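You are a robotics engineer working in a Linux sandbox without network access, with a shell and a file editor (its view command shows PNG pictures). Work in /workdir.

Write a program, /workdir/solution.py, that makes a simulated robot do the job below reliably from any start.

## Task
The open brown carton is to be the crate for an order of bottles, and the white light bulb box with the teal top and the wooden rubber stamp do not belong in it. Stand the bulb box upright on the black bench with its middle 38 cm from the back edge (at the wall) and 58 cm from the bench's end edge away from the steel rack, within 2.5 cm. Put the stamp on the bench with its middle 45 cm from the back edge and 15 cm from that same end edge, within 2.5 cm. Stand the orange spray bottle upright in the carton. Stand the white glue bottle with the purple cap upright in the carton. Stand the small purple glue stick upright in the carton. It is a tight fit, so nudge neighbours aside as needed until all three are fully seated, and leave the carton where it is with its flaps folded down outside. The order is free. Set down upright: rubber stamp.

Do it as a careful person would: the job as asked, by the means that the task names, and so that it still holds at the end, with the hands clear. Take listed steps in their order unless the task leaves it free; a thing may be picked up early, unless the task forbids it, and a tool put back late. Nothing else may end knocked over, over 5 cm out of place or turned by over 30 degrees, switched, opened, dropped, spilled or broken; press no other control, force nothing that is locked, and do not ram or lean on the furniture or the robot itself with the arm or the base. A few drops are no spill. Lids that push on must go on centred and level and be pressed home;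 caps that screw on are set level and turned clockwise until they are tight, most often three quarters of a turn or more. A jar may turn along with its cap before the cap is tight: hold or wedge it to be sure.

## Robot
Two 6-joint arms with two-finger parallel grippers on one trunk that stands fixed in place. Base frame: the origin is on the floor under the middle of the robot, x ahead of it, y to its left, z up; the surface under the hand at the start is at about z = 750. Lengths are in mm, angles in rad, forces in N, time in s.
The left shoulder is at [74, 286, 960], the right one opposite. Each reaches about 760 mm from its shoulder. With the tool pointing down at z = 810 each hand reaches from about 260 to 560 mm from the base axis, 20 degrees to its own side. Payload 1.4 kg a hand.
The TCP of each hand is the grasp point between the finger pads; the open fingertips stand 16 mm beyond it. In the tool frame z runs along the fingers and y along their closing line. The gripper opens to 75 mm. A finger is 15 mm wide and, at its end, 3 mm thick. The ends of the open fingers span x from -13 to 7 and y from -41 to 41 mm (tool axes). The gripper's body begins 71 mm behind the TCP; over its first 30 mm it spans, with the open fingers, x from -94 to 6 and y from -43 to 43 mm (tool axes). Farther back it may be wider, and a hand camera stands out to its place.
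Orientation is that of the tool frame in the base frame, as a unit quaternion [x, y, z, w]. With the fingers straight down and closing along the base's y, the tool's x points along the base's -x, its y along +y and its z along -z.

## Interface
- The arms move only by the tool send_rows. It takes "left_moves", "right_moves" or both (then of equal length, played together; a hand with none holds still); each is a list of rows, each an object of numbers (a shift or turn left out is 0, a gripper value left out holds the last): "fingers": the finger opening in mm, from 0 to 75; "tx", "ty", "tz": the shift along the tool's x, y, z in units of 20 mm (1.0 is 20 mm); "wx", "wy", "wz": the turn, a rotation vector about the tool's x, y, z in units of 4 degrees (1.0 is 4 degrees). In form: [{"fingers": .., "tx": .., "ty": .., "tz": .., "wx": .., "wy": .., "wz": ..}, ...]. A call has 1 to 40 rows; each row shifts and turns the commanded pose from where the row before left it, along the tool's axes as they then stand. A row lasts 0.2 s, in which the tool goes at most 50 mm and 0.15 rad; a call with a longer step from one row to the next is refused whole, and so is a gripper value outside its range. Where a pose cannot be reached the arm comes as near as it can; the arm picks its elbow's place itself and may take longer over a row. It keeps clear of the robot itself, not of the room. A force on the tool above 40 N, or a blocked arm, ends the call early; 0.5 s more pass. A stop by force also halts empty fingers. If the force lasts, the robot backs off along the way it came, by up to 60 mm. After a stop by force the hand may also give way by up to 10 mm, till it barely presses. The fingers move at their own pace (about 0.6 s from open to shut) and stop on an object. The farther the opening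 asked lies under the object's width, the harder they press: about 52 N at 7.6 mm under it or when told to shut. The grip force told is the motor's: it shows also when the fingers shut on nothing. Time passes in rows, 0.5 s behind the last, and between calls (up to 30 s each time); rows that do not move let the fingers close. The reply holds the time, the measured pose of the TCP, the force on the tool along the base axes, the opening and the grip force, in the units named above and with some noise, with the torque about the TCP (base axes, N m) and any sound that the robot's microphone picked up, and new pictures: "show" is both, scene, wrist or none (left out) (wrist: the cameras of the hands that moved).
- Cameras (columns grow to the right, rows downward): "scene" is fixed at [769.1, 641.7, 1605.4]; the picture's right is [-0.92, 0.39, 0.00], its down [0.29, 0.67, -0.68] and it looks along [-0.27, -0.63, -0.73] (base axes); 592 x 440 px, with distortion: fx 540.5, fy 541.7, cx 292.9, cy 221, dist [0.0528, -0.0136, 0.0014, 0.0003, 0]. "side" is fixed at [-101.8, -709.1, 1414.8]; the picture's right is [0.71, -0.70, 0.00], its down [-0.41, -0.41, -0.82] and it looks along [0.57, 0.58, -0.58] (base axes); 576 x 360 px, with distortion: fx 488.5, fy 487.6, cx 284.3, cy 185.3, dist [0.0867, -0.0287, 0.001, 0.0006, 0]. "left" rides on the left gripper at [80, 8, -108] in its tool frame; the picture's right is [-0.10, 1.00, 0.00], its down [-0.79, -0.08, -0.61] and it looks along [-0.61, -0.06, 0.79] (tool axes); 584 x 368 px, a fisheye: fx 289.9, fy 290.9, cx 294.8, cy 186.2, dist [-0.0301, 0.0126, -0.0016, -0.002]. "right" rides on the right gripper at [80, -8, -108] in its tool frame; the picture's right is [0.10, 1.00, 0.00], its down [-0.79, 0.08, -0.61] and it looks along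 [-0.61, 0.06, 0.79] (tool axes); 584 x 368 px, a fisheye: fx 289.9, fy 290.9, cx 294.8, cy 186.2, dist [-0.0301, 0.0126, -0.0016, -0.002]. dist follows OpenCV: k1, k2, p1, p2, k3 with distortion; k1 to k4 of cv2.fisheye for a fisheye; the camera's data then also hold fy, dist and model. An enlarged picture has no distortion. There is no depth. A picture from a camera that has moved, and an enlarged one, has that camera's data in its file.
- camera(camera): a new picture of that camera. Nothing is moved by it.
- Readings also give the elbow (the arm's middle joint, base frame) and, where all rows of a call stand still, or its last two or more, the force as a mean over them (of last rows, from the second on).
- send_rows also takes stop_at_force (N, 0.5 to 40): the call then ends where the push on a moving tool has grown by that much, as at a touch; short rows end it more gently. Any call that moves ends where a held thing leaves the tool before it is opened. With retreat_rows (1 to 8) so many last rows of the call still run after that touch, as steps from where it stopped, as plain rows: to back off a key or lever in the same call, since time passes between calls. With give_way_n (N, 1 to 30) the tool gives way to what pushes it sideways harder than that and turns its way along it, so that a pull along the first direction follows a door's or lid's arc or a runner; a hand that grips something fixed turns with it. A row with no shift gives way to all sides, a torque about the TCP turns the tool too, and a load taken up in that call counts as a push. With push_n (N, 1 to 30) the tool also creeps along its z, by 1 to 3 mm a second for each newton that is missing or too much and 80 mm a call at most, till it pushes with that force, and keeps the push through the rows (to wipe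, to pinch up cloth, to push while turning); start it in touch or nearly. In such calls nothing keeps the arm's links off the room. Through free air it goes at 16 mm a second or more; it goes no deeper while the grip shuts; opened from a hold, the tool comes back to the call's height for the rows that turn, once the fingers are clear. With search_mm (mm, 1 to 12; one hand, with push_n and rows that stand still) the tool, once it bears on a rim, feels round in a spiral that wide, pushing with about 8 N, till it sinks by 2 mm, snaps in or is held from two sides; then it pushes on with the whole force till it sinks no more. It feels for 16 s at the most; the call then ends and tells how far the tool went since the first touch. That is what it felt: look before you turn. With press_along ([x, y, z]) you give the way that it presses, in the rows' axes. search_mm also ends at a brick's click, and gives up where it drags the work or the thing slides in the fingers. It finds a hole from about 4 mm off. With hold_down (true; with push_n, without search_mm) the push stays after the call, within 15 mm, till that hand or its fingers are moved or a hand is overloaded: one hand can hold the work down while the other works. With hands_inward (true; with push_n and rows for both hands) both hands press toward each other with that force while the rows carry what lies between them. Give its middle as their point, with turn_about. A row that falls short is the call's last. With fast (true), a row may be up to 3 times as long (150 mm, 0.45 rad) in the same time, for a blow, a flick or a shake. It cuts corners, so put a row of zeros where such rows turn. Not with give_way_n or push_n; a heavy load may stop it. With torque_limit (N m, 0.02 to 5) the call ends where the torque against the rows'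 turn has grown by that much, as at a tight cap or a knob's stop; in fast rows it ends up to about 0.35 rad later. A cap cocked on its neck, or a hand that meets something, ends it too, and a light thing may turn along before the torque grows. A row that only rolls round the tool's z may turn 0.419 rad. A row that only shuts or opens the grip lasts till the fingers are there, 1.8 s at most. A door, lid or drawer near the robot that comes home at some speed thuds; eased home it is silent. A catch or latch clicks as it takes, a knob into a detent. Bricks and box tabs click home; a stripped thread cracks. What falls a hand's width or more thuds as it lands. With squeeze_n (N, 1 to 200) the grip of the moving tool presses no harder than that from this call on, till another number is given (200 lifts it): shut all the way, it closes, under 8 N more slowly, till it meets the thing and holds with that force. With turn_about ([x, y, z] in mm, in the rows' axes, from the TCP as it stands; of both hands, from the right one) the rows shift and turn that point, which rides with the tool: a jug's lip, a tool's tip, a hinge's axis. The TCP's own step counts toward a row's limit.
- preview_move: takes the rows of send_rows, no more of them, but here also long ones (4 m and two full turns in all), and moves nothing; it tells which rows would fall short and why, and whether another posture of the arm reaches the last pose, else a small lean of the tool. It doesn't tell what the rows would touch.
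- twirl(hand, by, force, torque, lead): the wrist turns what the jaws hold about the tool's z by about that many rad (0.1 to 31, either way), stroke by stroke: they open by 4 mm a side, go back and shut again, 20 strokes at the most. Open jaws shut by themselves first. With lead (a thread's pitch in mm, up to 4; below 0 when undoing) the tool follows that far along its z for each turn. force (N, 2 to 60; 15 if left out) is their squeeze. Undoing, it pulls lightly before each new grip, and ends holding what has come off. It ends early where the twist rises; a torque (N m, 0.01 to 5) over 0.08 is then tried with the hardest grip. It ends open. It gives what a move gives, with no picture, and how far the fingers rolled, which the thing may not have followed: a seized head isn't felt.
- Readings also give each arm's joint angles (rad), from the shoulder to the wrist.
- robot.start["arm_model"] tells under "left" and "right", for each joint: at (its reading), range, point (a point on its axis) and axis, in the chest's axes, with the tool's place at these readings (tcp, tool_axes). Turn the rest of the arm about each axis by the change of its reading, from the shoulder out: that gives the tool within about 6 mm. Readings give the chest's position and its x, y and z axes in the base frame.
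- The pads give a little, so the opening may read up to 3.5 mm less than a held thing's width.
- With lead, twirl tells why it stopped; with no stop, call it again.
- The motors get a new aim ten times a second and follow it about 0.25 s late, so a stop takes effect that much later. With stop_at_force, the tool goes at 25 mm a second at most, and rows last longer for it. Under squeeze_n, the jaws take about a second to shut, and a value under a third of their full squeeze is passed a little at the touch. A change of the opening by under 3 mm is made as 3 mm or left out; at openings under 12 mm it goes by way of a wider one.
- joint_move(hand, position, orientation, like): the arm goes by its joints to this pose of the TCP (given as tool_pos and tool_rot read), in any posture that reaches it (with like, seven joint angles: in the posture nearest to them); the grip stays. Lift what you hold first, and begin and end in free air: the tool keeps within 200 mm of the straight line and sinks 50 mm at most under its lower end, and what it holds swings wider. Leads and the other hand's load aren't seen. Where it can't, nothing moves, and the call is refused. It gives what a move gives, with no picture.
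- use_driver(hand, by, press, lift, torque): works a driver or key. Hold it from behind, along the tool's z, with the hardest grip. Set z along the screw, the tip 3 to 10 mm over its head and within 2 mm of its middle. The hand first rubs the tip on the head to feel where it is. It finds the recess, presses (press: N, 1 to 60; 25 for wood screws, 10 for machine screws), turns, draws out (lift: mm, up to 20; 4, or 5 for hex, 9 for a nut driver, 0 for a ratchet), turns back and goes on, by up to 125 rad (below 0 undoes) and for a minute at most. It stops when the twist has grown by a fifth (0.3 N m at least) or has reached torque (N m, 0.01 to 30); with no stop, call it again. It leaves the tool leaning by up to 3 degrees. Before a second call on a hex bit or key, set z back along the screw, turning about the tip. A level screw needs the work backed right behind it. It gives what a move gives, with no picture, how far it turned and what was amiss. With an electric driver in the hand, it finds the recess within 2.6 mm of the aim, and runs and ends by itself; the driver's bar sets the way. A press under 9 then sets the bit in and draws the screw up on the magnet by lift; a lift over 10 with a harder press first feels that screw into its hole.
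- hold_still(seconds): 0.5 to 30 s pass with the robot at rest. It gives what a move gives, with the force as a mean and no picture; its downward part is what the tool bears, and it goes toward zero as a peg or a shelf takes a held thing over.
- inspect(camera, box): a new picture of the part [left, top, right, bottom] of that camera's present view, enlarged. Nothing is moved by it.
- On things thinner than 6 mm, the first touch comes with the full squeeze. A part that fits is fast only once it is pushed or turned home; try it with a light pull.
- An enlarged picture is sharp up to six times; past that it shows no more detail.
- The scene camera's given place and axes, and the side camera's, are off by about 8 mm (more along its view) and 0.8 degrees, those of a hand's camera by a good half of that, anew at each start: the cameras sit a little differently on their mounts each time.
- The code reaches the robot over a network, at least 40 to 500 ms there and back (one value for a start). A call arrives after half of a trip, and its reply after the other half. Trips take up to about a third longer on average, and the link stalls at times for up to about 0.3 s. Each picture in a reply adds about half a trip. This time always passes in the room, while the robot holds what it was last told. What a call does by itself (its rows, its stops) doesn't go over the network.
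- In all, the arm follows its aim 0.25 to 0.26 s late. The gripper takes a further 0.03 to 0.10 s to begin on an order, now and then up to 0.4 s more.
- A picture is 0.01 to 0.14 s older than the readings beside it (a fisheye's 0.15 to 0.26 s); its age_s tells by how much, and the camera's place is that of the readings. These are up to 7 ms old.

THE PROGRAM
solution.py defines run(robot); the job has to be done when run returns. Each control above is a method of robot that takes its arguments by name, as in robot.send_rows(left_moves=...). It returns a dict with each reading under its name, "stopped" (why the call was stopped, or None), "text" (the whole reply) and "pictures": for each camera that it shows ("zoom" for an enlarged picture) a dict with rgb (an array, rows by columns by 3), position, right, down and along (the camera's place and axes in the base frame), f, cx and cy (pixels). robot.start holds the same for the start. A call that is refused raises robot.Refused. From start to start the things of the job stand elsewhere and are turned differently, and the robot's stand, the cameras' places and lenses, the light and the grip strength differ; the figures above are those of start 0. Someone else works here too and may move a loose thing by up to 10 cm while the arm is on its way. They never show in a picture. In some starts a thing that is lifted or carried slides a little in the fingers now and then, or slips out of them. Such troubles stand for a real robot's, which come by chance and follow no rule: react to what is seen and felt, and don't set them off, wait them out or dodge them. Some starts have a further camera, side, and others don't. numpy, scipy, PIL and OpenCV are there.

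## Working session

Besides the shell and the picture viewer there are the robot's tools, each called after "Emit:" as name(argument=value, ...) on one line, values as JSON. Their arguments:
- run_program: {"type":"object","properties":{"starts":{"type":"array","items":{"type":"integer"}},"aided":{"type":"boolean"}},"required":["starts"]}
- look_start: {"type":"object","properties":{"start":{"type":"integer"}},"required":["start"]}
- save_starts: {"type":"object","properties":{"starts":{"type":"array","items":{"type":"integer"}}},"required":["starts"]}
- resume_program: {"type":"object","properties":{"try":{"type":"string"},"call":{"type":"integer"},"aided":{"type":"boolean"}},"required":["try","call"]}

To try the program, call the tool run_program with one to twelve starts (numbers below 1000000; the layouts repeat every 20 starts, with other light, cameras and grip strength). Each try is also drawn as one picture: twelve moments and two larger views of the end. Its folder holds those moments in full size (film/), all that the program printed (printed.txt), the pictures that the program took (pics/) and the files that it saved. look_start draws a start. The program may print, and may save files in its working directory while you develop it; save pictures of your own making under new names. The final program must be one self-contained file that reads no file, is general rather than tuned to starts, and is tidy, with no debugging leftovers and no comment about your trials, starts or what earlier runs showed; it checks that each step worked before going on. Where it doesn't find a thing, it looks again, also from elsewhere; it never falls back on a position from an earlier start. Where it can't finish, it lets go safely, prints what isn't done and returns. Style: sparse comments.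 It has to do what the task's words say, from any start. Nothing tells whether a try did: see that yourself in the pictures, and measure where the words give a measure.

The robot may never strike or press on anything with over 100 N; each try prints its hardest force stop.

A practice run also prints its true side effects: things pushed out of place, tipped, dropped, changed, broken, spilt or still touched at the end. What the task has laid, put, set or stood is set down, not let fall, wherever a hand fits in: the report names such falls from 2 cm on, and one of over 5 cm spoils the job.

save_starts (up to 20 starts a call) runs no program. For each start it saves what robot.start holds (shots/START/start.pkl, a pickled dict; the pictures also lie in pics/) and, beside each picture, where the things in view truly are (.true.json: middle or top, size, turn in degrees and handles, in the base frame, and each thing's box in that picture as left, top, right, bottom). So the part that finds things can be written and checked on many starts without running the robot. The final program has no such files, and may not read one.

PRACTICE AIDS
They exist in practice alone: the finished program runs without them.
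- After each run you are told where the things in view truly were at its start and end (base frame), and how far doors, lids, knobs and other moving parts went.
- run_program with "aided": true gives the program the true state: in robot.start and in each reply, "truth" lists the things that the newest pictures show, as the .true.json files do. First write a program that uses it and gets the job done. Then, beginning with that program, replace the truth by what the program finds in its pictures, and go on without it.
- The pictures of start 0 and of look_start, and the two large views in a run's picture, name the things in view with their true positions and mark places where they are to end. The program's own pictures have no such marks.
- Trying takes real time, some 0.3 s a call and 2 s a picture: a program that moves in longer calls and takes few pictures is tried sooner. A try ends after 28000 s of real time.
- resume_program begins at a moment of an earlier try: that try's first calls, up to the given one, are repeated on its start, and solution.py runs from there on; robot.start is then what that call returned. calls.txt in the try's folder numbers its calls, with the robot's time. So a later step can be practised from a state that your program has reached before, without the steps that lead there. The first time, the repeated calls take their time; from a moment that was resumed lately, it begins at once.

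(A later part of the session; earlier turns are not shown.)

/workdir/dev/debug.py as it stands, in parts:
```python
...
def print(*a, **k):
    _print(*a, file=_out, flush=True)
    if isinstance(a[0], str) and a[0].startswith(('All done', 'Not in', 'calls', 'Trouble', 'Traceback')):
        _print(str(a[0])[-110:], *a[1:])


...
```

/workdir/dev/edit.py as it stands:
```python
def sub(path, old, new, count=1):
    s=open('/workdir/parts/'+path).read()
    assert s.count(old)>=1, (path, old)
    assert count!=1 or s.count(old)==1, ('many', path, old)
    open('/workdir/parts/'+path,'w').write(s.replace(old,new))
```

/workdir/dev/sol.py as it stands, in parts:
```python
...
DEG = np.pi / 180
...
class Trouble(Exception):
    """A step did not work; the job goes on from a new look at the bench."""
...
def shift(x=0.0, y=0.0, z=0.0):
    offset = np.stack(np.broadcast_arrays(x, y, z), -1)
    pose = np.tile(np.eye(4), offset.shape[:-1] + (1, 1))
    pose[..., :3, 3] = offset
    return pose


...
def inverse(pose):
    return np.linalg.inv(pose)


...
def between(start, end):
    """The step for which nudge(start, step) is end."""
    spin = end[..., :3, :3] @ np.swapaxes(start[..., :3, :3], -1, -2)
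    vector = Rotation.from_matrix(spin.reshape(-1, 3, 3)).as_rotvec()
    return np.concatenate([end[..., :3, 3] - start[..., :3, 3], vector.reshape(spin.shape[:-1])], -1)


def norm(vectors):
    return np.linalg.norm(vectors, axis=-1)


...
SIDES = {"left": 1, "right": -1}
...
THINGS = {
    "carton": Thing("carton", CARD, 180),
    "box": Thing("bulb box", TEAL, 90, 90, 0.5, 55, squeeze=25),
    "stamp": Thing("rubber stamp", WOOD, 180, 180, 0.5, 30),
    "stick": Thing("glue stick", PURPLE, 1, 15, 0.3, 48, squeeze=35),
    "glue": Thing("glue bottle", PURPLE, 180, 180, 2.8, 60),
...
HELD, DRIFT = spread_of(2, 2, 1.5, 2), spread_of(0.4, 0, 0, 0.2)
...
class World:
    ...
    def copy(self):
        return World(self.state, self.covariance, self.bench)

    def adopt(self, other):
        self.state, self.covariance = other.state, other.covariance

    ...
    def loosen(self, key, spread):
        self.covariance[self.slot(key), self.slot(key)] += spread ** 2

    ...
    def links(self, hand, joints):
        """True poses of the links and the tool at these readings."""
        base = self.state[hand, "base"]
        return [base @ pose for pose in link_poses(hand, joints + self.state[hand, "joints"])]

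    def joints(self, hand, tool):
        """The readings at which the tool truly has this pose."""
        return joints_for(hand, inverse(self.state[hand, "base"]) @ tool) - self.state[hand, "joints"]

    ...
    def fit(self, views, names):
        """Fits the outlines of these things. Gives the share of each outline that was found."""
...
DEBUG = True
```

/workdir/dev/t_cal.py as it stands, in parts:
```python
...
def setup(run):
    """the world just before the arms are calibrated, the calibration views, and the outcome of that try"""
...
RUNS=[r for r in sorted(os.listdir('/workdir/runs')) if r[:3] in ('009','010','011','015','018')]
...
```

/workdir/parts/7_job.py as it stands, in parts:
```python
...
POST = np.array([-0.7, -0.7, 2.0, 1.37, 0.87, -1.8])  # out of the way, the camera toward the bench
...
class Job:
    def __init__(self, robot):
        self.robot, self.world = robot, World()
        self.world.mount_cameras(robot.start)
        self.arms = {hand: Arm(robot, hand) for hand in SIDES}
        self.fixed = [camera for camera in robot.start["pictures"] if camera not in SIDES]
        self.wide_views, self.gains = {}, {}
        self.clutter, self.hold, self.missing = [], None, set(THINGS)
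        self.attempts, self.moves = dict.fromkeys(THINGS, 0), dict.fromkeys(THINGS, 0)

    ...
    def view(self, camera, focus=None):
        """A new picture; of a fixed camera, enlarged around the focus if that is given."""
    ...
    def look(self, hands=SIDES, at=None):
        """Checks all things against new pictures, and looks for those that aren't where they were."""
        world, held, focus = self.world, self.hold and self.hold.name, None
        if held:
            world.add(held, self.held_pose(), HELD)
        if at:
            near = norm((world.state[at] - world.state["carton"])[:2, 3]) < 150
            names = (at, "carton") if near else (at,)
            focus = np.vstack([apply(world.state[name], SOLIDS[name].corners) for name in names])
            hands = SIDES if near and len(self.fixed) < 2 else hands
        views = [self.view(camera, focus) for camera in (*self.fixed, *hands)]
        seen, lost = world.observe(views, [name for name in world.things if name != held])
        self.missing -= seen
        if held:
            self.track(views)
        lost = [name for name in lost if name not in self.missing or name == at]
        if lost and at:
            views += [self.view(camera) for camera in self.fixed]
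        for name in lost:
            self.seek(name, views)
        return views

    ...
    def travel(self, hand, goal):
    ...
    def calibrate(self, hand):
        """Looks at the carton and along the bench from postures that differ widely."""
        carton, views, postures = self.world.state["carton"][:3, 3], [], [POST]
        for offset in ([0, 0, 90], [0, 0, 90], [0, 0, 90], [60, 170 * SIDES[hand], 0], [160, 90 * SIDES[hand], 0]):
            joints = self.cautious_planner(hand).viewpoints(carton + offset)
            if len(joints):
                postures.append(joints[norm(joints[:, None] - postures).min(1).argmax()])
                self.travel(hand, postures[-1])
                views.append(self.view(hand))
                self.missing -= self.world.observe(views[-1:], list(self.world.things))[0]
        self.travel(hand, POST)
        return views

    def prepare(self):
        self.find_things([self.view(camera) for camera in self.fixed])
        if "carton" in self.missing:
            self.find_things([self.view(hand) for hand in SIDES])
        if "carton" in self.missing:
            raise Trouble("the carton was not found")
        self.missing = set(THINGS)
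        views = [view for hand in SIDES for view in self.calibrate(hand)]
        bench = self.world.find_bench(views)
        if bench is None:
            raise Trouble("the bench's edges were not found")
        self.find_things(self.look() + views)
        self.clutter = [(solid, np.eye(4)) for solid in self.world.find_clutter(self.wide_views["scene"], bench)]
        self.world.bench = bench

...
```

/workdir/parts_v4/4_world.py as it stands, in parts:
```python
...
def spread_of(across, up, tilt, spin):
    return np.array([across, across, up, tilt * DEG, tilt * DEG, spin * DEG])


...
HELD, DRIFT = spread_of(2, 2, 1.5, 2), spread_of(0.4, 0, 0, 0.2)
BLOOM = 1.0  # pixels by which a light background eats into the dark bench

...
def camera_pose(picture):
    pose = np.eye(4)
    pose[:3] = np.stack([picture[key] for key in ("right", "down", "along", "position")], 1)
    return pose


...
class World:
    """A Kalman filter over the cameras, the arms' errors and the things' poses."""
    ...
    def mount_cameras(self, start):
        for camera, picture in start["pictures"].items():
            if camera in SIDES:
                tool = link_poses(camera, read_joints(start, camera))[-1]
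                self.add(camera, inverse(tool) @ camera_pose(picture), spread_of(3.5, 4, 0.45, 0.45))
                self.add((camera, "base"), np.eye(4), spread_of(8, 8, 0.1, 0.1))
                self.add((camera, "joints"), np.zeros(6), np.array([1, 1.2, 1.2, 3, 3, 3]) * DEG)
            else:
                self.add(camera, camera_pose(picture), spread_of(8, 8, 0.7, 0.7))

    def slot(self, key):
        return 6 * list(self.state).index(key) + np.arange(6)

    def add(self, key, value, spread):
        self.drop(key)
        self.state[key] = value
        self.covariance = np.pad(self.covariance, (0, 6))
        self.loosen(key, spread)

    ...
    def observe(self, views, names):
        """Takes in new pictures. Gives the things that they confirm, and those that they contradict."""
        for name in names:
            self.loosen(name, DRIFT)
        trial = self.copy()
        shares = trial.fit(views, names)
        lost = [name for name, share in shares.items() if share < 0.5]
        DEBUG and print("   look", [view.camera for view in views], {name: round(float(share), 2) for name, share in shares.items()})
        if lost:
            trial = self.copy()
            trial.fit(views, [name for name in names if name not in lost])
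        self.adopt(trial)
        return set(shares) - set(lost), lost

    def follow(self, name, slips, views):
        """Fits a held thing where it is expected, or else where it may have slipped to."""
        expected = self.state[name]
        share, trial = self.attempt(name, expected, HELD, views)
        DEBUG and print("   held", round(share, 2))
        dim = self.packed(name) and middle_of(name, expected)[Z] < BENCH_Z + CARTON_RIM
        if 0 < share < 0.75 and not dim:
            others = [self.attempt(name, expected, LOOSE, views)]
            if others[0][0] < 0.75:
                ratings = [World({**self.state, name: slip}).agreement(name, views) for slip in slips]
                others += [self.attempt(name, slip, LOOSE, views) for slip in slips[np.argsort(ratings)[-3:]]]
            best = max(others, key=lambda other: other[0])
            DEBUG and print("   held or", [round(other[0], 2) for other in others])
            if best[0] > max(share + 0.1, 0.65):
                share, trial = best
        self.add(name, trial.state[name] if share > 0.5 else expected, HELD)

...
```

View /workdir/dev/t.png

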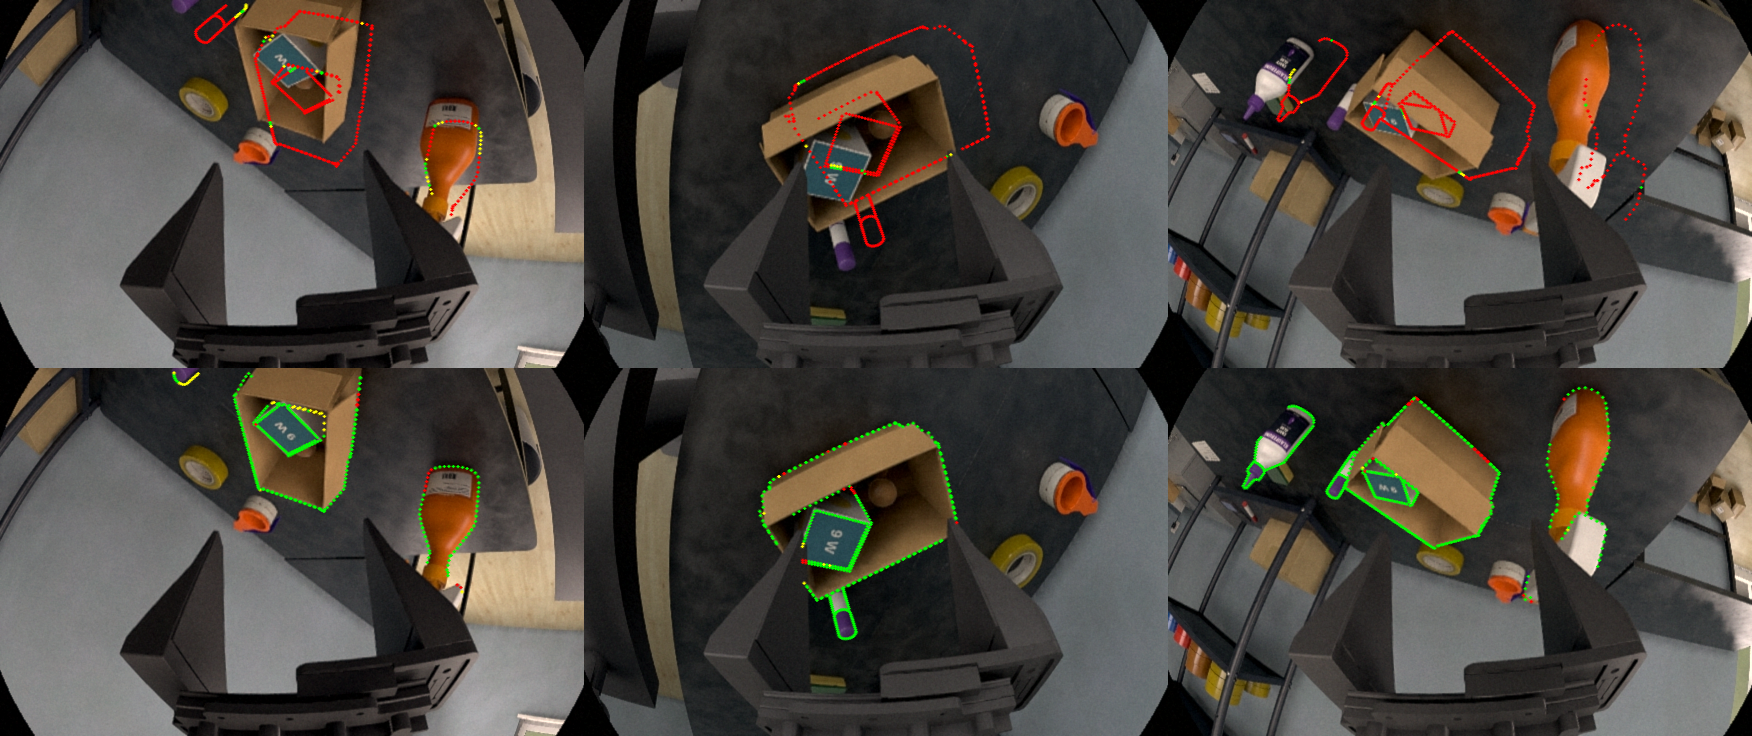

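```bash
cd /workdir && cp -r parts parts_v5 && cd dev && export OMP_NUM_THREADS=1 OPENBLAS_NUM_THREADS=1 && cat > t_cal2.py <<'E'
from t_cal import *
sol.DEBUG=False
def observe(w,v):
    names=list(w.things)
    for n in names: w.loosen(n,DRIFT)
    t=w.copy(); shares=t.fit([v],names); lost=[n for n,s in shares.items() if s<.5]
    if lost:
        t=w.copy(); t.fit([v],[n for n in names if n not in lost])
    w.adopt(t); return shares
def one(w,hand,views,guess):
    t=w.copy(); t.state[hand,'joints']=t.state[hand,'joints']+guess
    sh=[s for v in views for s in observe(t,v).values()]
    return sum(sh)-.5*len(sh),np.mean(sh) if sh else 0,t
def rel(w,hand,views,dq=0):
    return np.array([inverse(w.state['carton'])@w.links(hand,v.joints[hand])[-1] for v in views])
G=[np.array([0,0,0,p,y,0])*DEG for p in (0,-5,5) for y in (0,-5,5)]
part=int(sys.argv[1]); rng=np.random.default_rng(part)
for r in RUNS[part::2]:
    w0,allv,d=setup(r)
    for hand in SIDES:
        views=[v for v in allv if v.camera==hand]
        ref=max([one(w0,hand,views,g) for g in G[:3]],key=lambda o:o[0]); R=rel(ref[2],hand,views)
        dq=rng.normal(size=6)*[.5,.5,.5,2.5,2.5,2.5]*DEG; db=np.r_[rng.normal(size=2)*12,0]
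        w=w0.copy(); w.state[hand,'joints']=dq; w.state[hand,'base']=shift(*db)
        t=time.time(); outs=[one(w,hand,views,g) for g in G]; t=time.time()-t
        e=[between(R,rel(o[2],hand,views)) for o in outs]; e=[(norm(x[:,:3]).max(),norm(x[:,3:]).max()/DEG) for x in e]
        b=int(np.argmax([o[0] for o in outs]))
        print(r[:16].ljust(16),hand[0],f'ref {ref[1]:.2f} | single {outs[0][1]:.2f} {e[0][0]:5.1f} {e[0][1]:4.1f} | best {b} {outs[b][1]:.2f} {e[b][0]:5.1f} {e[b][1]:4.1f} | good {sum(x[0]<5 for x in e)} topbad {max([o[1] for o,x in zip(outs,e) if x[0]>8],default=0):.2f} t {t:.0f}',flush=True)
E
(python t_cal2.py 0 > o1.txt & python t_cal2.py 1 > o2.txt; wait); cat o1.txt o2.txt
```

```text
009_start22      l ref 0.88 | single 0.88   0.6  0.1 | best 0 0.88   0.6  0.1 | good 7 topbad 0.24 t 4
009_start22      r ref 0.81 | single 0.81   0.5  0.1 | best 2 0.81   0.6  0.1 | good 4 topbad 0.28 t 5
009_start29      l ref 0.90 | single 0.90   0.4  0.1 | best 2 0.90   0.4  0.1 | good 9 topbad 0.00 t 4
009_start29      r ref 0.84 | single 0.84   0.5  0.0 | best 0 0.84   0.5  0.0 | good 5 topbad 0.39 t 6
010_start27      l ref 0.87 | single 0.86   5.2  0.8 | best 5 0.88   0.6  0.0 | good 6 topbad 0.33 t 4
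010_start27      r ref 0.82 | single 0.82   1.3  0.0 | best 4 0.82   1.1  0.0 | good 6 topbad 0.32 t 5
010_start42      l ref 0.89 | single 0.89   0.6  0.1 | best 0 0.89   0.6  0.1 | good 8 topbad 0.19 t 6
010_start42      r ref 0.82 | single 0.82   0.7  0.1 | best 0 0.82   0.7  0.1 | good 6 topbad 0.17 t 6
010_start45      l ref 0.89 | single 0.24  71.8 13.0 | best 5 0.89   0.7  0.1 | good 3 topbad 0.51 t 6
010_start45      r ref 0.86 | single 0.85   0.6  0.1 | best 8 0.86   0.6  0.1 | good 4 topbad 0.27 t 5
010_start48      l ref 0.86 | single 0.83   0.8  0.1 | best 7 0.85   0.4  0.1 | good 4 topbad 0.33 t 5
010_start48      r ref 0.74 | single 0.74   0.5  0.1 | best 0 0.74   0.5  0.1 | good 8 topbad 0.17 t 5
011_start44      l ref 0.87 | single 0.87   0.3  0.1 | best 1 0.87   0.2  0.1 | good 6 topbad 0.48 t 5
011_start44      r ref 0.84 | single 0.84   0.2  0.0 | best 8 0.84   0.3  0.0 | good 5 topbad 0.39 t 6
011_start50      l ref 0.87 | single 0.87   0.3  0.0 | best 4 0.87   0.5  0.0 | good 6 topbad 0.33 t 5
011_start50      r ref 0.85 | single 0.85   0.4  0.0 | best 0 0.85   0.4  0.0 | good 6 topbad 0.18 t 5
011_start52      l ref 0.87 | single 0.87   0.3  0.1 | best 1 0.87   0.3  0.1 | good 8 topbad 0.18 t 5
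011_start52      r ref 0.86 | single 0.87   0.6  0.0 | best 0 0.87   0.6  0.0 | good 7 topbad 0.39 t 6
011_start55      l ref 0.86 | single 0.86   0.3  0.1 | best 8 0.86   0.4  0.1 | good 5 topbad 0.31 t 6
011_start55      r ref 0.85 | single 0.85   0.5  0.0 | best 3 0.85   0.4  0.0 | good 6 topbad 0.23 t 6
011_start57      l ref 0.88 | single 0.88   0.3  0.0 | best 2 0.88   0.4  0.0 | good 5 topbad 0.19 t 6
011_start57      r ref 0.84 | single 0.84   0.3  0.0 | best 0 0.84   0.3  0.0 | good 6 topbad 0.19 t 6
011_start59      l ref 0.88 | single 0.88   0.5  0.1 | best 0 0.88   0.5  0.1 | good 6 topbad 0.62 t 4
011_start59      r ref 0.81 | single 0.81   1.9  0.1 | best 1 0.82   1.9  0.1 | good 6 topbad 0.17 t 5
015_start101     l ref 0.84 | single 0.76   0.8  0.2 | best 2 0.85   0.4  0.0 | good 4 topbad 0.19 t 7
015_start101     r ref 0.85 | single 0.85   0.5  0.1 | best 6 0.85   0.7  0.1 | good 5 topbad 0.18 t 6
015_start110     l ref 0.85 | single 0.18  58.0 14.4 | best 5 0.85   0.3  0.0 | good 4 topbad 0.19 t 6
015_start110     r ref 0.87 | single 0.87   0.7  0.1 | best 0 0.87   0.7  0.1 | good 5 topbad 0.32 t 6
015_start84      l ref 0.87 | single 0.87   0.4  0.1 | best 8 0.88   0.5  0.1 | good 7 topbad 0.16 t 6
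015_start84      r ref 0.81 | single 0.81   1.8  0.1 | best 0 0.81   1.8  0.1 | good 6 topbad 0.29 t 6
015_start87      l ref 0.88 | single 0.88   2.0  0.2 | best 0 0.88   2.0  0.2 | good 1 topbad 0.30 t 6
015_start87      r ref 0.76 | single 0.76   0.9  0.1 | best 7 0.76   1.1  0.1 | good 6 topbad 0.18 t 6
015_start92      l ref 0.89 | single 0.84   0.4  0.0 | best 3 0.89   0.5  0.0 | good 5 topbad 0.34 t 6
015_start92      r ref 0.84 | single 0.84   1.0  0.0 | best 6 0.84   1.0  0.1 | good 6 topbad 0.36 t 4
015_start98      l ref 0.85 | single 0.84   0.9  0.1 | best 6 0.85   0.8  0.1 | good 9 topbad 0.00 t 5
015_start98      r ref 0.71 | single 0.42  26.9  6.9 | best 5 0.71   1.2  0.0 | good 4 topbad 0.42 t 6
018_start20461   l ref 0.88 | single 0.75   3.3  0.3 | best 6 0.89   0.5  0.1 | good 5 topbad 0.43 t 5
018_start20461   r ref 0.84 | single 0.27  36.1  2.4 | best 1 0.84   1.0  0.1 | good 3 topbad 0.27 t 6
009_start27      l ref 0.88 | single 0.88   0.3  0.0 | best 2 0.88   0.5  0.0 | good 7 topbad 0.30 t 3
009_start27      r ref 0.77 | single 0.77   0.2  0.0 | best 4 0.77   0.6  0.0 | good 8 topbad 0.19 t 4
009_start33      l ref 0.88 | single 0.88   0.2  0.0 | best 2 0.88   0.2  0.0 | good 6 topbad 0.19 t 4
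009_start33      r ref 0.85 | single 0.85   0.7  0.0 | best 4 0.85   0.8  0.0 | good 8 topbad 0.14 t 5
010_start33      l ref 0.89 | single 0.88   0.1  0.1 | best 5 0.89   0.2  0.1 | good 7 topbad 0.19 t 5
010_start33      r ref 0.85 | single 0.85   0.2  0.0 | best 6 0.85   0.1  0.0 | good 5 topbad 0.37 t 5
010_start43      l ref 0.89 | single 0.89   0.5  0.0 | best 3 0.89   0.5  0.0 | good 8 topbad 0.19 t 5
010_start43      r ref 0.82 | single 0.81   0.5  0.0 | best 6 0.82   0.4  0.0 | good 7 topbad 0.16 t 6
010_start46      l ref 0.88 | single 0.88   0.4  0.0 | best 0 0.88   0.4  0.0 | good 4 topbad 0.19 t 6
010_start46      r ref 0.80 | single 0.80   0.5  0.1 | best 5 0.80   0.6  0.1 | good 5 topbad 0.22 t 5
010_start58      l ref 0.86 | single 0.86   0.6  0.1 | best 1 0.86   0.6  0.1 | good 7 topbad 0.25 t 4
010_start58      r ref 0.82 | single 0.82   0.7  0.0 | best 3 0.82   0.8  0.1 | good 7 topbad 0.27 t 5
011_start49      l ref 0.86 | single 0.86   0.3  0.0 | best 3 0.86   0.3  0.0 | good 7 topbad 0.17 t 4
011_start49      r ref 0.85 | single 0.85   0.5  0.0 | best 7 0.85   0.5  0.0 | good 7 topbad 0.19 t 5
011_start51      l ref 0.86 | single 0.79   1.1  0.1 | best 4 0.85   0.7  0.0 | good 5 topbad 0.34 t 6
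011_start51      r ref 0.84 | single 0.84   0.6  0.1 | best 4 0.84   0.3  0.1 | good 5 topbad 0.22 t 6
011_start54      l ref 0.87 | single 0.87   0.5  0.0 | best 0 0.87   0.5  0.0 | good 6 topbad 0.20 t 6
011_start54      r ref 0.84 | single 0.84   0.2  0.1 | best 0 0.84   0.2  0.1 | good 4 topbad 0.21 t 6
011_start56      l ref 0.89 | single 0.89   0.8  0.1 | best 0 0.89   0.8  0.1 | good 5 topbad 0.21 t 7
011_start56      r ref 0.85 | single 0.15  78.5  4.2 | best 5 0.84   0.8  0.1 | good 1 topbad 0.28 t 8
011_start58      l ref 0.85 | single 0.85   0.7  0.1 | best 7 0.85   0.8  0.1 | good 6 topbad 0.18 t 6
011_start58      r ref 0.85 | single 0.85   1.1  0.1 | best 1 0.85   1.1  0.1 | good 8 topbad 0.18 t 5
011_start66      l ref 0.90 | single 0.41   9.2  0.9 | best 4 0.90   1.3  0.1 | good 4 topbad 0.41 t 6
011_start66      r ref 0.81 | single 0.81   0.4  0.0 | best 0 0.81   0.4  0.0 | good 7 topbad 0.19 t 6
015_start104     l ref 0.87 | single 0.85   0.8  0.1 | best 8 0.86   1.2  0.1 | good 5 topbad 0.47 t 6
015_start104     r ref 0.82 | single 0.82   0.6  0.0 | best 2 0.82   0.6  0.0 | good 7 topbad 0.17 t 6
015_start117     l ref 0.89 | single 0.26  47.6  4.5 | best 2 0.89   0.3  0.0 | good 4 topbad 0.44 t 5
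015_start117     r ref 0.82 | single 0.82   0.2  0.0 | best 2 0.82   0.1  0.0 | good 8 topbad 0.19 t 4
015_start86      l ref 0.86 | single 0.76   1.2  0.2 | best 4 0.86   0.2  0.0 | good 5 topbad 0.51 t 6
015_start86      r ref 0.79 | single 0.79   0.8  0.1 | best 8 0.79   0.6  0.1 | good 5 topbad 0.20 t 6
015_start89      l ref 0.88 | single 0.87   1.3  0.1 | best 7 0.87   0.9  0.1 | good 5 topbad 0.31 t 5
015_start89      r ref 0.85 | single 0.85   0.2  0.0 | best 3 0.85   0.3  0.0 | good 9 topbad 0.00 t 4
015_start93      l ref 0.39 | single 0.49  23.2  3.1 | best 6 0.90  25.3  2.0 | good 0 topbad 0.90 t 6
015_start93      r ref 0.87 | single 0.87   0.3  0.1 | best 3 0.87   0.5  0.1 | good 4 topbad 0.38 t 6
015_start99      l ref 0.85 | single 0.85   0.6  0.0 | best 8 0.85   0.5  0.0 | good 6 topbad 0.52 t 5
015_start99      r ref 0.80 | single 0.80   0.4  0.0 | best 6 0.80   0.6  0.0 | good 8 topbad 0.45 t 5
018_start934573  l ref 0.87 | single 0.87   0.3  0.0 | best 2 0.87   0.3  0.0 | good 9 topbad 0.00 t 6
018_start934573  r ref 0.87 | single 0.87   0.4  0.1 | best 5 0.87   0.5  0.0 | good 6 topbad 0.21 t 6
```

```bash
cd /workdir/dev && python - <<'E'
from edit import sub
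sub('4_world.py','''BLOOM = 1.0 ''','''FOUND = 0.5  # the share of a thing's outline that shows it to be there
BLOOM = 1.0 ''')
sub('4_world.py','''    def slot(self, key):''','''    def variants(self, hand):
        """Copies that each start from another guess at how far the wrist is off its readings."""
        errors = np.array([0, -3.5, 3.5, -7, 7]) * DEG
        return [World({**self.state, (hand, "joints"): np.array([0, 0, 0, pitch, yaw, 0])}, self.covariance)
                for pitch, yaw in itertools.product(errors, errors)]

    def slot(self, key):''')
sub('4_world.py','''"""Takes in new pictures. Gives the things that they confirm, and those that they contradict."""''','''"""Takes in new pictures, leaving out the things that they contradict. Gives the shares found."""''')
sub('4_world.py','''if share < 0.5]
        DEBUG and print("   look", [view.camera for view in views], {name: round(float(share), 2) for name, share in shares.items()})
''','''if share < FOUND]
''')
sub('4_world.py','''        return set(shares) - set(lost), lost
''','''        return shares
''')
sub('4_world.py','''if share > 0.5 else expected''','''if share > FOUND else expected''')
sub('7_job.py','''        seen, lost = world.observe(views, [name for name in world.things if name != held])
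        self.missing -= seen
''','''        shares = world.observe(views, [name for name in world.things if name != held])
        DEBUG and print("   look", [view.camera for view in views], {name: round(float(share), 2) for name, share in shares.items()})
        lost = [name for name, share in shares.items() if share < FOUND]
        self.missing -= set(shares) - set(lost)
''')
sub('7_job.py','''        carton, views, postures = self.world.state["carton"][:3, 3], [], [POST]
''','''        carton, views, postures = self.world.state["carton"][:3, 3], [], [POST]
        trials, fit = [(trial, []) for trial in self.world.variants(hand)], 0
''')
sub('7_job.py','''                self.missing -= self.world.observe(views[-1:], list(self.world.things))[0]
        self.travel(hand, POST)
        return views
''','''                for trial, shares in trials:
                    shares.extend(trial.observe(views[-1:], list(trial.things)).values())
                fits = [sum(share - FOUND for share in shares) for _, shares in trials]
                fit = max(fits)
                self.world.adopt(trials[fits.index(fit)][0].copy())
                DEBUG and print("   calibrate", hand, fits.index(fit), np.round(trials[fits.index(fit)][1], 2), "near best", sum(f > fit - 0.3 for f in fits))
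        self.travel(hand, POST)
        if fit <= 0:
            raise Trouble(f"the {hand} hand's pictures do not agree with the others")
        return views
''')
sub('7_job.py','''        self.robot, self.world = robot, World()
        self.world.mount_cameras(robot.start)
''','''        self.robot, self.world = robot, World().mount_cameras(robot.start)
''')
sub('4_world.py','''                self.add(camera, camera_pose(picture), spread_of(8, 8, 0.7, 0.7))
''','''                self.add(camera, camera_pose(picture), spread_of(8, 8, 0.7, 0.7))
        return self
''')
sub('7_job.py','''    def prepare(self):
''','''    def prepare(self):
        self.world, self.missing = World().mount_cameras(self.robot.start), set(THINGS)
''')
E
cd ..; grep -n "def viewpoints" -A22 parts/5_planning.py; grep -n "TRANSIT_GAP =" -B3 -A10 parts/5_planning.py; grep -n "def slab_to" -A6 parts/*.py
```

```text
310:    def viewpoints(self, point):
311-        """Joint angles at which the hand's camera has this point in plain view."""
312-        offset = point - arm_base(self.hand)
313-        azimuth, tilt, roll, distance = RANDOM.uniform([-0.8, 0, -1.2, 230], [0.8, 1.1, 1.2, 620], (2500, 4)).T
314-        tools = pointing(np.arctan2(offset[Y], offset[X]) + azimuth, tilt) @ turn(Z, roll)
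315-        sight = self.world.state[self.hand][:3, 3] + distance[:, None] * [-0.35, 0, 0.94]
316-        tools[:, :3, 3] = point - apply(tools, sight[:, None])[:, 0]
317-        joints = self.world.joints(self.hand, tools)
318-        joints = joints[(joint_room(joints) > 0.12) & (tools[:, X, 3] > 200)]
319-        return joints[self.arm_gap(joints, OPEN) > TRANSIT_GAP + 3]
320-
321-
322-def ease_of_taking(world, name):
323-    """The cost of the best grip with either hand."""
324-    return min(Planner(world, hand, [], name).grip_costs().min() for hand in SIDES)
325-
326-
327-def footprints(name, poses):
328-    """How far the part of a thing that is inside the carton extends in each direction."""
329-    corners = SOLIDS[name].corners
330-    return (apply(poses, corners[corners[:, Z] < CARTON_RIM])[..., :2] @ ring(0, 1)[:, :2].T).max(-2)
331-
332-
4-ANY_WAY = np.arange(0, 360, 15)
5-OPEN = 75.0
6-LEAVE_SPARE = 7.5
7:TRANSIT_GAP = 24.0
8-HOPELESS = 20.0
9-JOINT_SWEEP = np.array([500, 500, 400, 280, 220, 130])
10-
11-
12-def grips_at(height, width, azimuths, tilts, cost=0.0, ahead=0.0, back=0.0, rolls=(0,)):
13-    azimuth, tilt, roll = combinations(*[np.array(angles) * DEG for angles in (azimuths, tilts, rolls)])
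14-    poses = turn(Z, azimuth) @ shift(ahead, 0, height) @ pointing(0.0, tilt) @ turn(Z, roll) @ shift(z=-back)
15-    return poses, np.full(len(poses), width), cost + 0.5 * np.minimum((tilt - 0.4) ** 2, 2) + abs(roll)
16-
17-
parts/5_planning.py:87:def slab_to(height):
parts/5_planning.py-88-    return Solid(Part(PLAIN, block((-500, 2000), (-2000, 2000), (0, height)))), np.eye(4)
parts/5_planning.py-89-
parts/5_planning.py-90-
parts/5_planning.py-91-def sample(costs, count):
parts/5_planning.py-92-    """Indices of cheap entries, picked loosely so that they differ."""
parts/5_planning.py-93-    order = np.argsort(costs + 0.5 * RANDOM.exponential(size=len(costs)))[:count]
```

```bash
cd /workdir/dev && python - <<'E'
from edit import sub
sub('7_job.py','''        trials, fit = [(trial, []) for trial in self.world.variants(hand)], 0
''','''        trials, names = self.world.variants(hand), list(self.world.things)
        merits = np.zeros(len(trials))
''')
s=open('/workdir/parts/7_job.py').read()
a=s.index('                for trial, shares in trials:'); b=s.index('        self.travel(hand, POST)\n        if fit <= 0')
s=s[:a]+'''                for index, trial in enumerate(trials):
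                    merits[index] += sum(share - FOUND for share in trial.observe(views[-1:], names).values())
                if merits.max() > 0:
                    self.world.adopt(trials[merits.argmax()])
                DEBUG and print("   calibrate", hand, merits.argmax(), merits.max().round(2), "first", merits[0].round(2), "near best", (merits > merits.max() - 0.3).sum())
'''+s[b:].replace('if fit <= 0','if merits.max() <= 0')
open('/workdir/parts/7_job.py','w').write(s)
E
cd ..; sed -n '/def calibrate/,/def survey/p' parts/7_job.py; cat runs/017_start934573/printed.txt; cat runs/017_start934573/calls.txt | wc -l; ls runs/017_start934573/ runs/017_start934573/film; ls runs/017_start934573/pics/*.png | xargs -n1 basename | tr '\n' ' '
```

```text
    def calibrate(self, hand):
        """Looks at the carton and along the bench from postures that differ widely."""
        carton, views, postures = self.world.state["carton"][:3, 3], [], [POST]
        trials, names = self.world.variants(hand), list(self.world.things)
        merits = np.zeros(len(trials))
        for offset in ([0, 0, 90], [0, 0, 90], [0, 0, 90], [60, 170 * SIDES[hand], 0], [160, 90 * SIDES[hand], 0]):
            joints = self.cautious_planner(hand).viewpoints(carton + offset)
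            if len(joints):
                postures.append(joints[norm(joints[:, None] - postures).min(1).argmax()])
                self.travel(hand, postures[-1])
                views.append(self.view(hand))
                for index, trial in enumerate(trials):
                    merits[index] += sum(share - FOUND for share in trial.observe(views[-1:], names).values())
                if merits.max() > 0:
                    self.world.adopt(trials[merits.argmax()])
                DEBUG and print("   calibrate", hand, merits.argmax(), merits.max().round(2), "first", merits[0].round(2), "near best", (merits > merits.max() - 0.3).sum())
        self.travel(hand, POST)
        if merits.max() <= 0:
            raise Trouble(f"the {hand} hand's pictures do not agree with the others")
        return views

    def prepare(self):
        self.world, self.missing = World().mount_cameras(self.robot.start), set(THINGS)
        self.find_things([self.view(camera) for camera in self.fixed])
        if "carton" in self.missing:
            self.find_things([self.view(hand) for hand in SIDES])
        if "carton" in self.missing:
            raise Trouble("the carton was not found")
        self.missing = set(THINGS)
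        views = [view for hand in SIDES for view in self.calibrate(hand)]
        bench = self.world.find_bench(views)
        if bench is None:
            raise Trouble("the bench's edges were not found")
        self.find_things(self.look() + views)
        self.clutter = [(solid, np.eye(4)) for solid in self.world.find_clutter(self.wide_views["scene"], bench)]
        self.world.bench = bench

    def survey(self):
Trouble: stopped in row 8 (right hand): the held thing left the tool; the commanded pose is now the measured one.
Not in place: glue stick, spray bottle.
442
runs/017_start934573/:
calls.txt
film
film.png
pics
printed.txt
solution.py

runs/017_start934573/film:
00_0s.png
01_64s.png
02_125s.png
03_202s.png
04_303s.png
05_457s.png
06_570s.png
07_658s.png
08_728s.png
09_798s.png
10_890s.png
11_946s.png
000_left.png 000_right.png 000_scene.png 000_side.png 008_scene.png 009_side.png 013_left.png 016_left.png 019_left.png 022_left.png 025_left.png 031_right.png 034_right.png 037_right.png 040_right.png 043_right.png 046_scene.png 047_side.png 048_left.png 049_right.png 050_scene.png 051_side.png 052_left.png 053_right.png 057_zoom.png 058_zoom.png 059_right.png 061_zoom.png 062_zoom.png 063_right.png 065_zoom.png 066_zoom.png 068_right.png 073_zoom.png 074_zoom.png 075_right.png 078_zoom.png 080_zoom.png 081_right.png 083_zoom.png 084_zoom.png 085_right.png 088_zoom.png 089_zoom.png 090_right.png 095_zoom.png 096_zoom.png 097_right.png 100_scene.png 101_side.png 102_left.png 103_right.png 108_zoom.png 109_zoom.png 110_left.png 112_zoom.png 113_zoom.png 114_left.png 120_zoom.png 121_zoom.png 122_left.png 127_zoom.png 128_zoom.png 129_left.png 132_zoom.png 133_zoom.png 134_left.png 135_scene.png 136_side.png 138_zoom.png 139_zoom.png 140_left.png 143_zoom.png 144_zoom.png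 146_left.png 150_zoom.png 151_zoom.png 152_left.png 157_scene.png 158_side.png 159_left.png 160_right.png 163_zoom.png 164_zoom.png 165_right.png 167_zoom.png 168_zoom.png 169_right.png 172_zoom.png 173_zoom.png 174_right.png 178_zoom.png 179_zoom.png 180_right.png 183_zoom.png 184_zoom.png 185_right.png 187_zoom.png 188_zoom.png 189_right.png 192_zoom.png 193_zoom.png 194_right.png 199_zoom.png 200_zoom.png 201_right.png 204_scene.png 205_side.png 206_left.png 207_right.png 211_zoom.png 212_zoom.png 213_right.png 218_zoom.png 219_zoom.png 220_right.png 222_zoom.png 223_zoom.png 224_right.png 228_zoom.png 229_zoom.png 230_right.png 234_zoom.png 235_zoom.png 236_right.png 239_zoom.png 240_zoom.png 241_right.png 243_zoom.png 244_zoom.png 245_right.png 247_zoom.png 248_zoom.png 249_right.png 253_zoom.png 254_zoom.png 255_right.png 259_zoom.png 260_zoom.png 261_right.png 264_scene.png 265_side.png 266_left.png 267_right.png 270_zoom.png 271_zoom.png 272_right.png 274_zoom.png 275_zoom.png 276_right.png 278_zoom.png 279_zoom.png 280_right.png 285_zoom.png 286_zoom.png 287_right.png 290_zoom.png 291_zoom.png 292_right.png 294_zoom.png 295_zoom.png 296_right.png 299_zoom.png 300_zoom.png 301_right.png 302_scene.png 303_side.png 305_scene.png 306_side.png 307_left.png 308_right.png 310_scene.png 311_side.png 312_right.png 316_scene.png 317_side.png 318_left.png 322_scene.png 323_side.png 324_right.png 327_scene.png 328_side.png 329_right.png 332_scene.png 333_side.png 334_left.png 337_scene.png 338_side.png 339_right.png 342_scene.png 343_side.png 344_left.png 350_zoom.png 351_zoom.png 352_left.png 353_scene.png 354_side.png 357_zoom.png 358_zoom.png 359_left.png 361_zoom.png 362_zoom.png 363_left.png 367_zoom.png 368_zoom.png 369_left.png 373_zoom.png 374_zoom.png 375_left.png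 377_zoom.png 378_zoom.png 379_left.png 381_zoom.png 382_zoom.png 383_left.png 385_zoom.png 386_zoom.png 387_left.png 390_zoom.png 391_zoom.png 392_left.png 396_zoom.png 397_zoom.png 398_left.png 402_scene.png 403_side.png 404_left.png 405_right.png 407_scene.png 408_side.png 409_left.png 413_scene.png 414_side.png 415_right.png 419_scene.png 420_side.png 421_right.png 424_scene.png 425_side.png 426_right.png 429_scene.png 430_side.png 431_left.png 434_scene.png 435_side.png 436_right.png 439_scene.png 440_side.png 441_left.png 444_scene.png 445_side.png 446_right.png 450_scene.png 451_side.png 452_left.png 456_scene.png 457_side.png 458_right.png 461_scene.png 462_side.png 463_right.png 466_scene.png 467_side.png 468_left.png 471_scene.png 472_side.png 473_right.png 476_scene.png 477_side.png 478_left.png 
```

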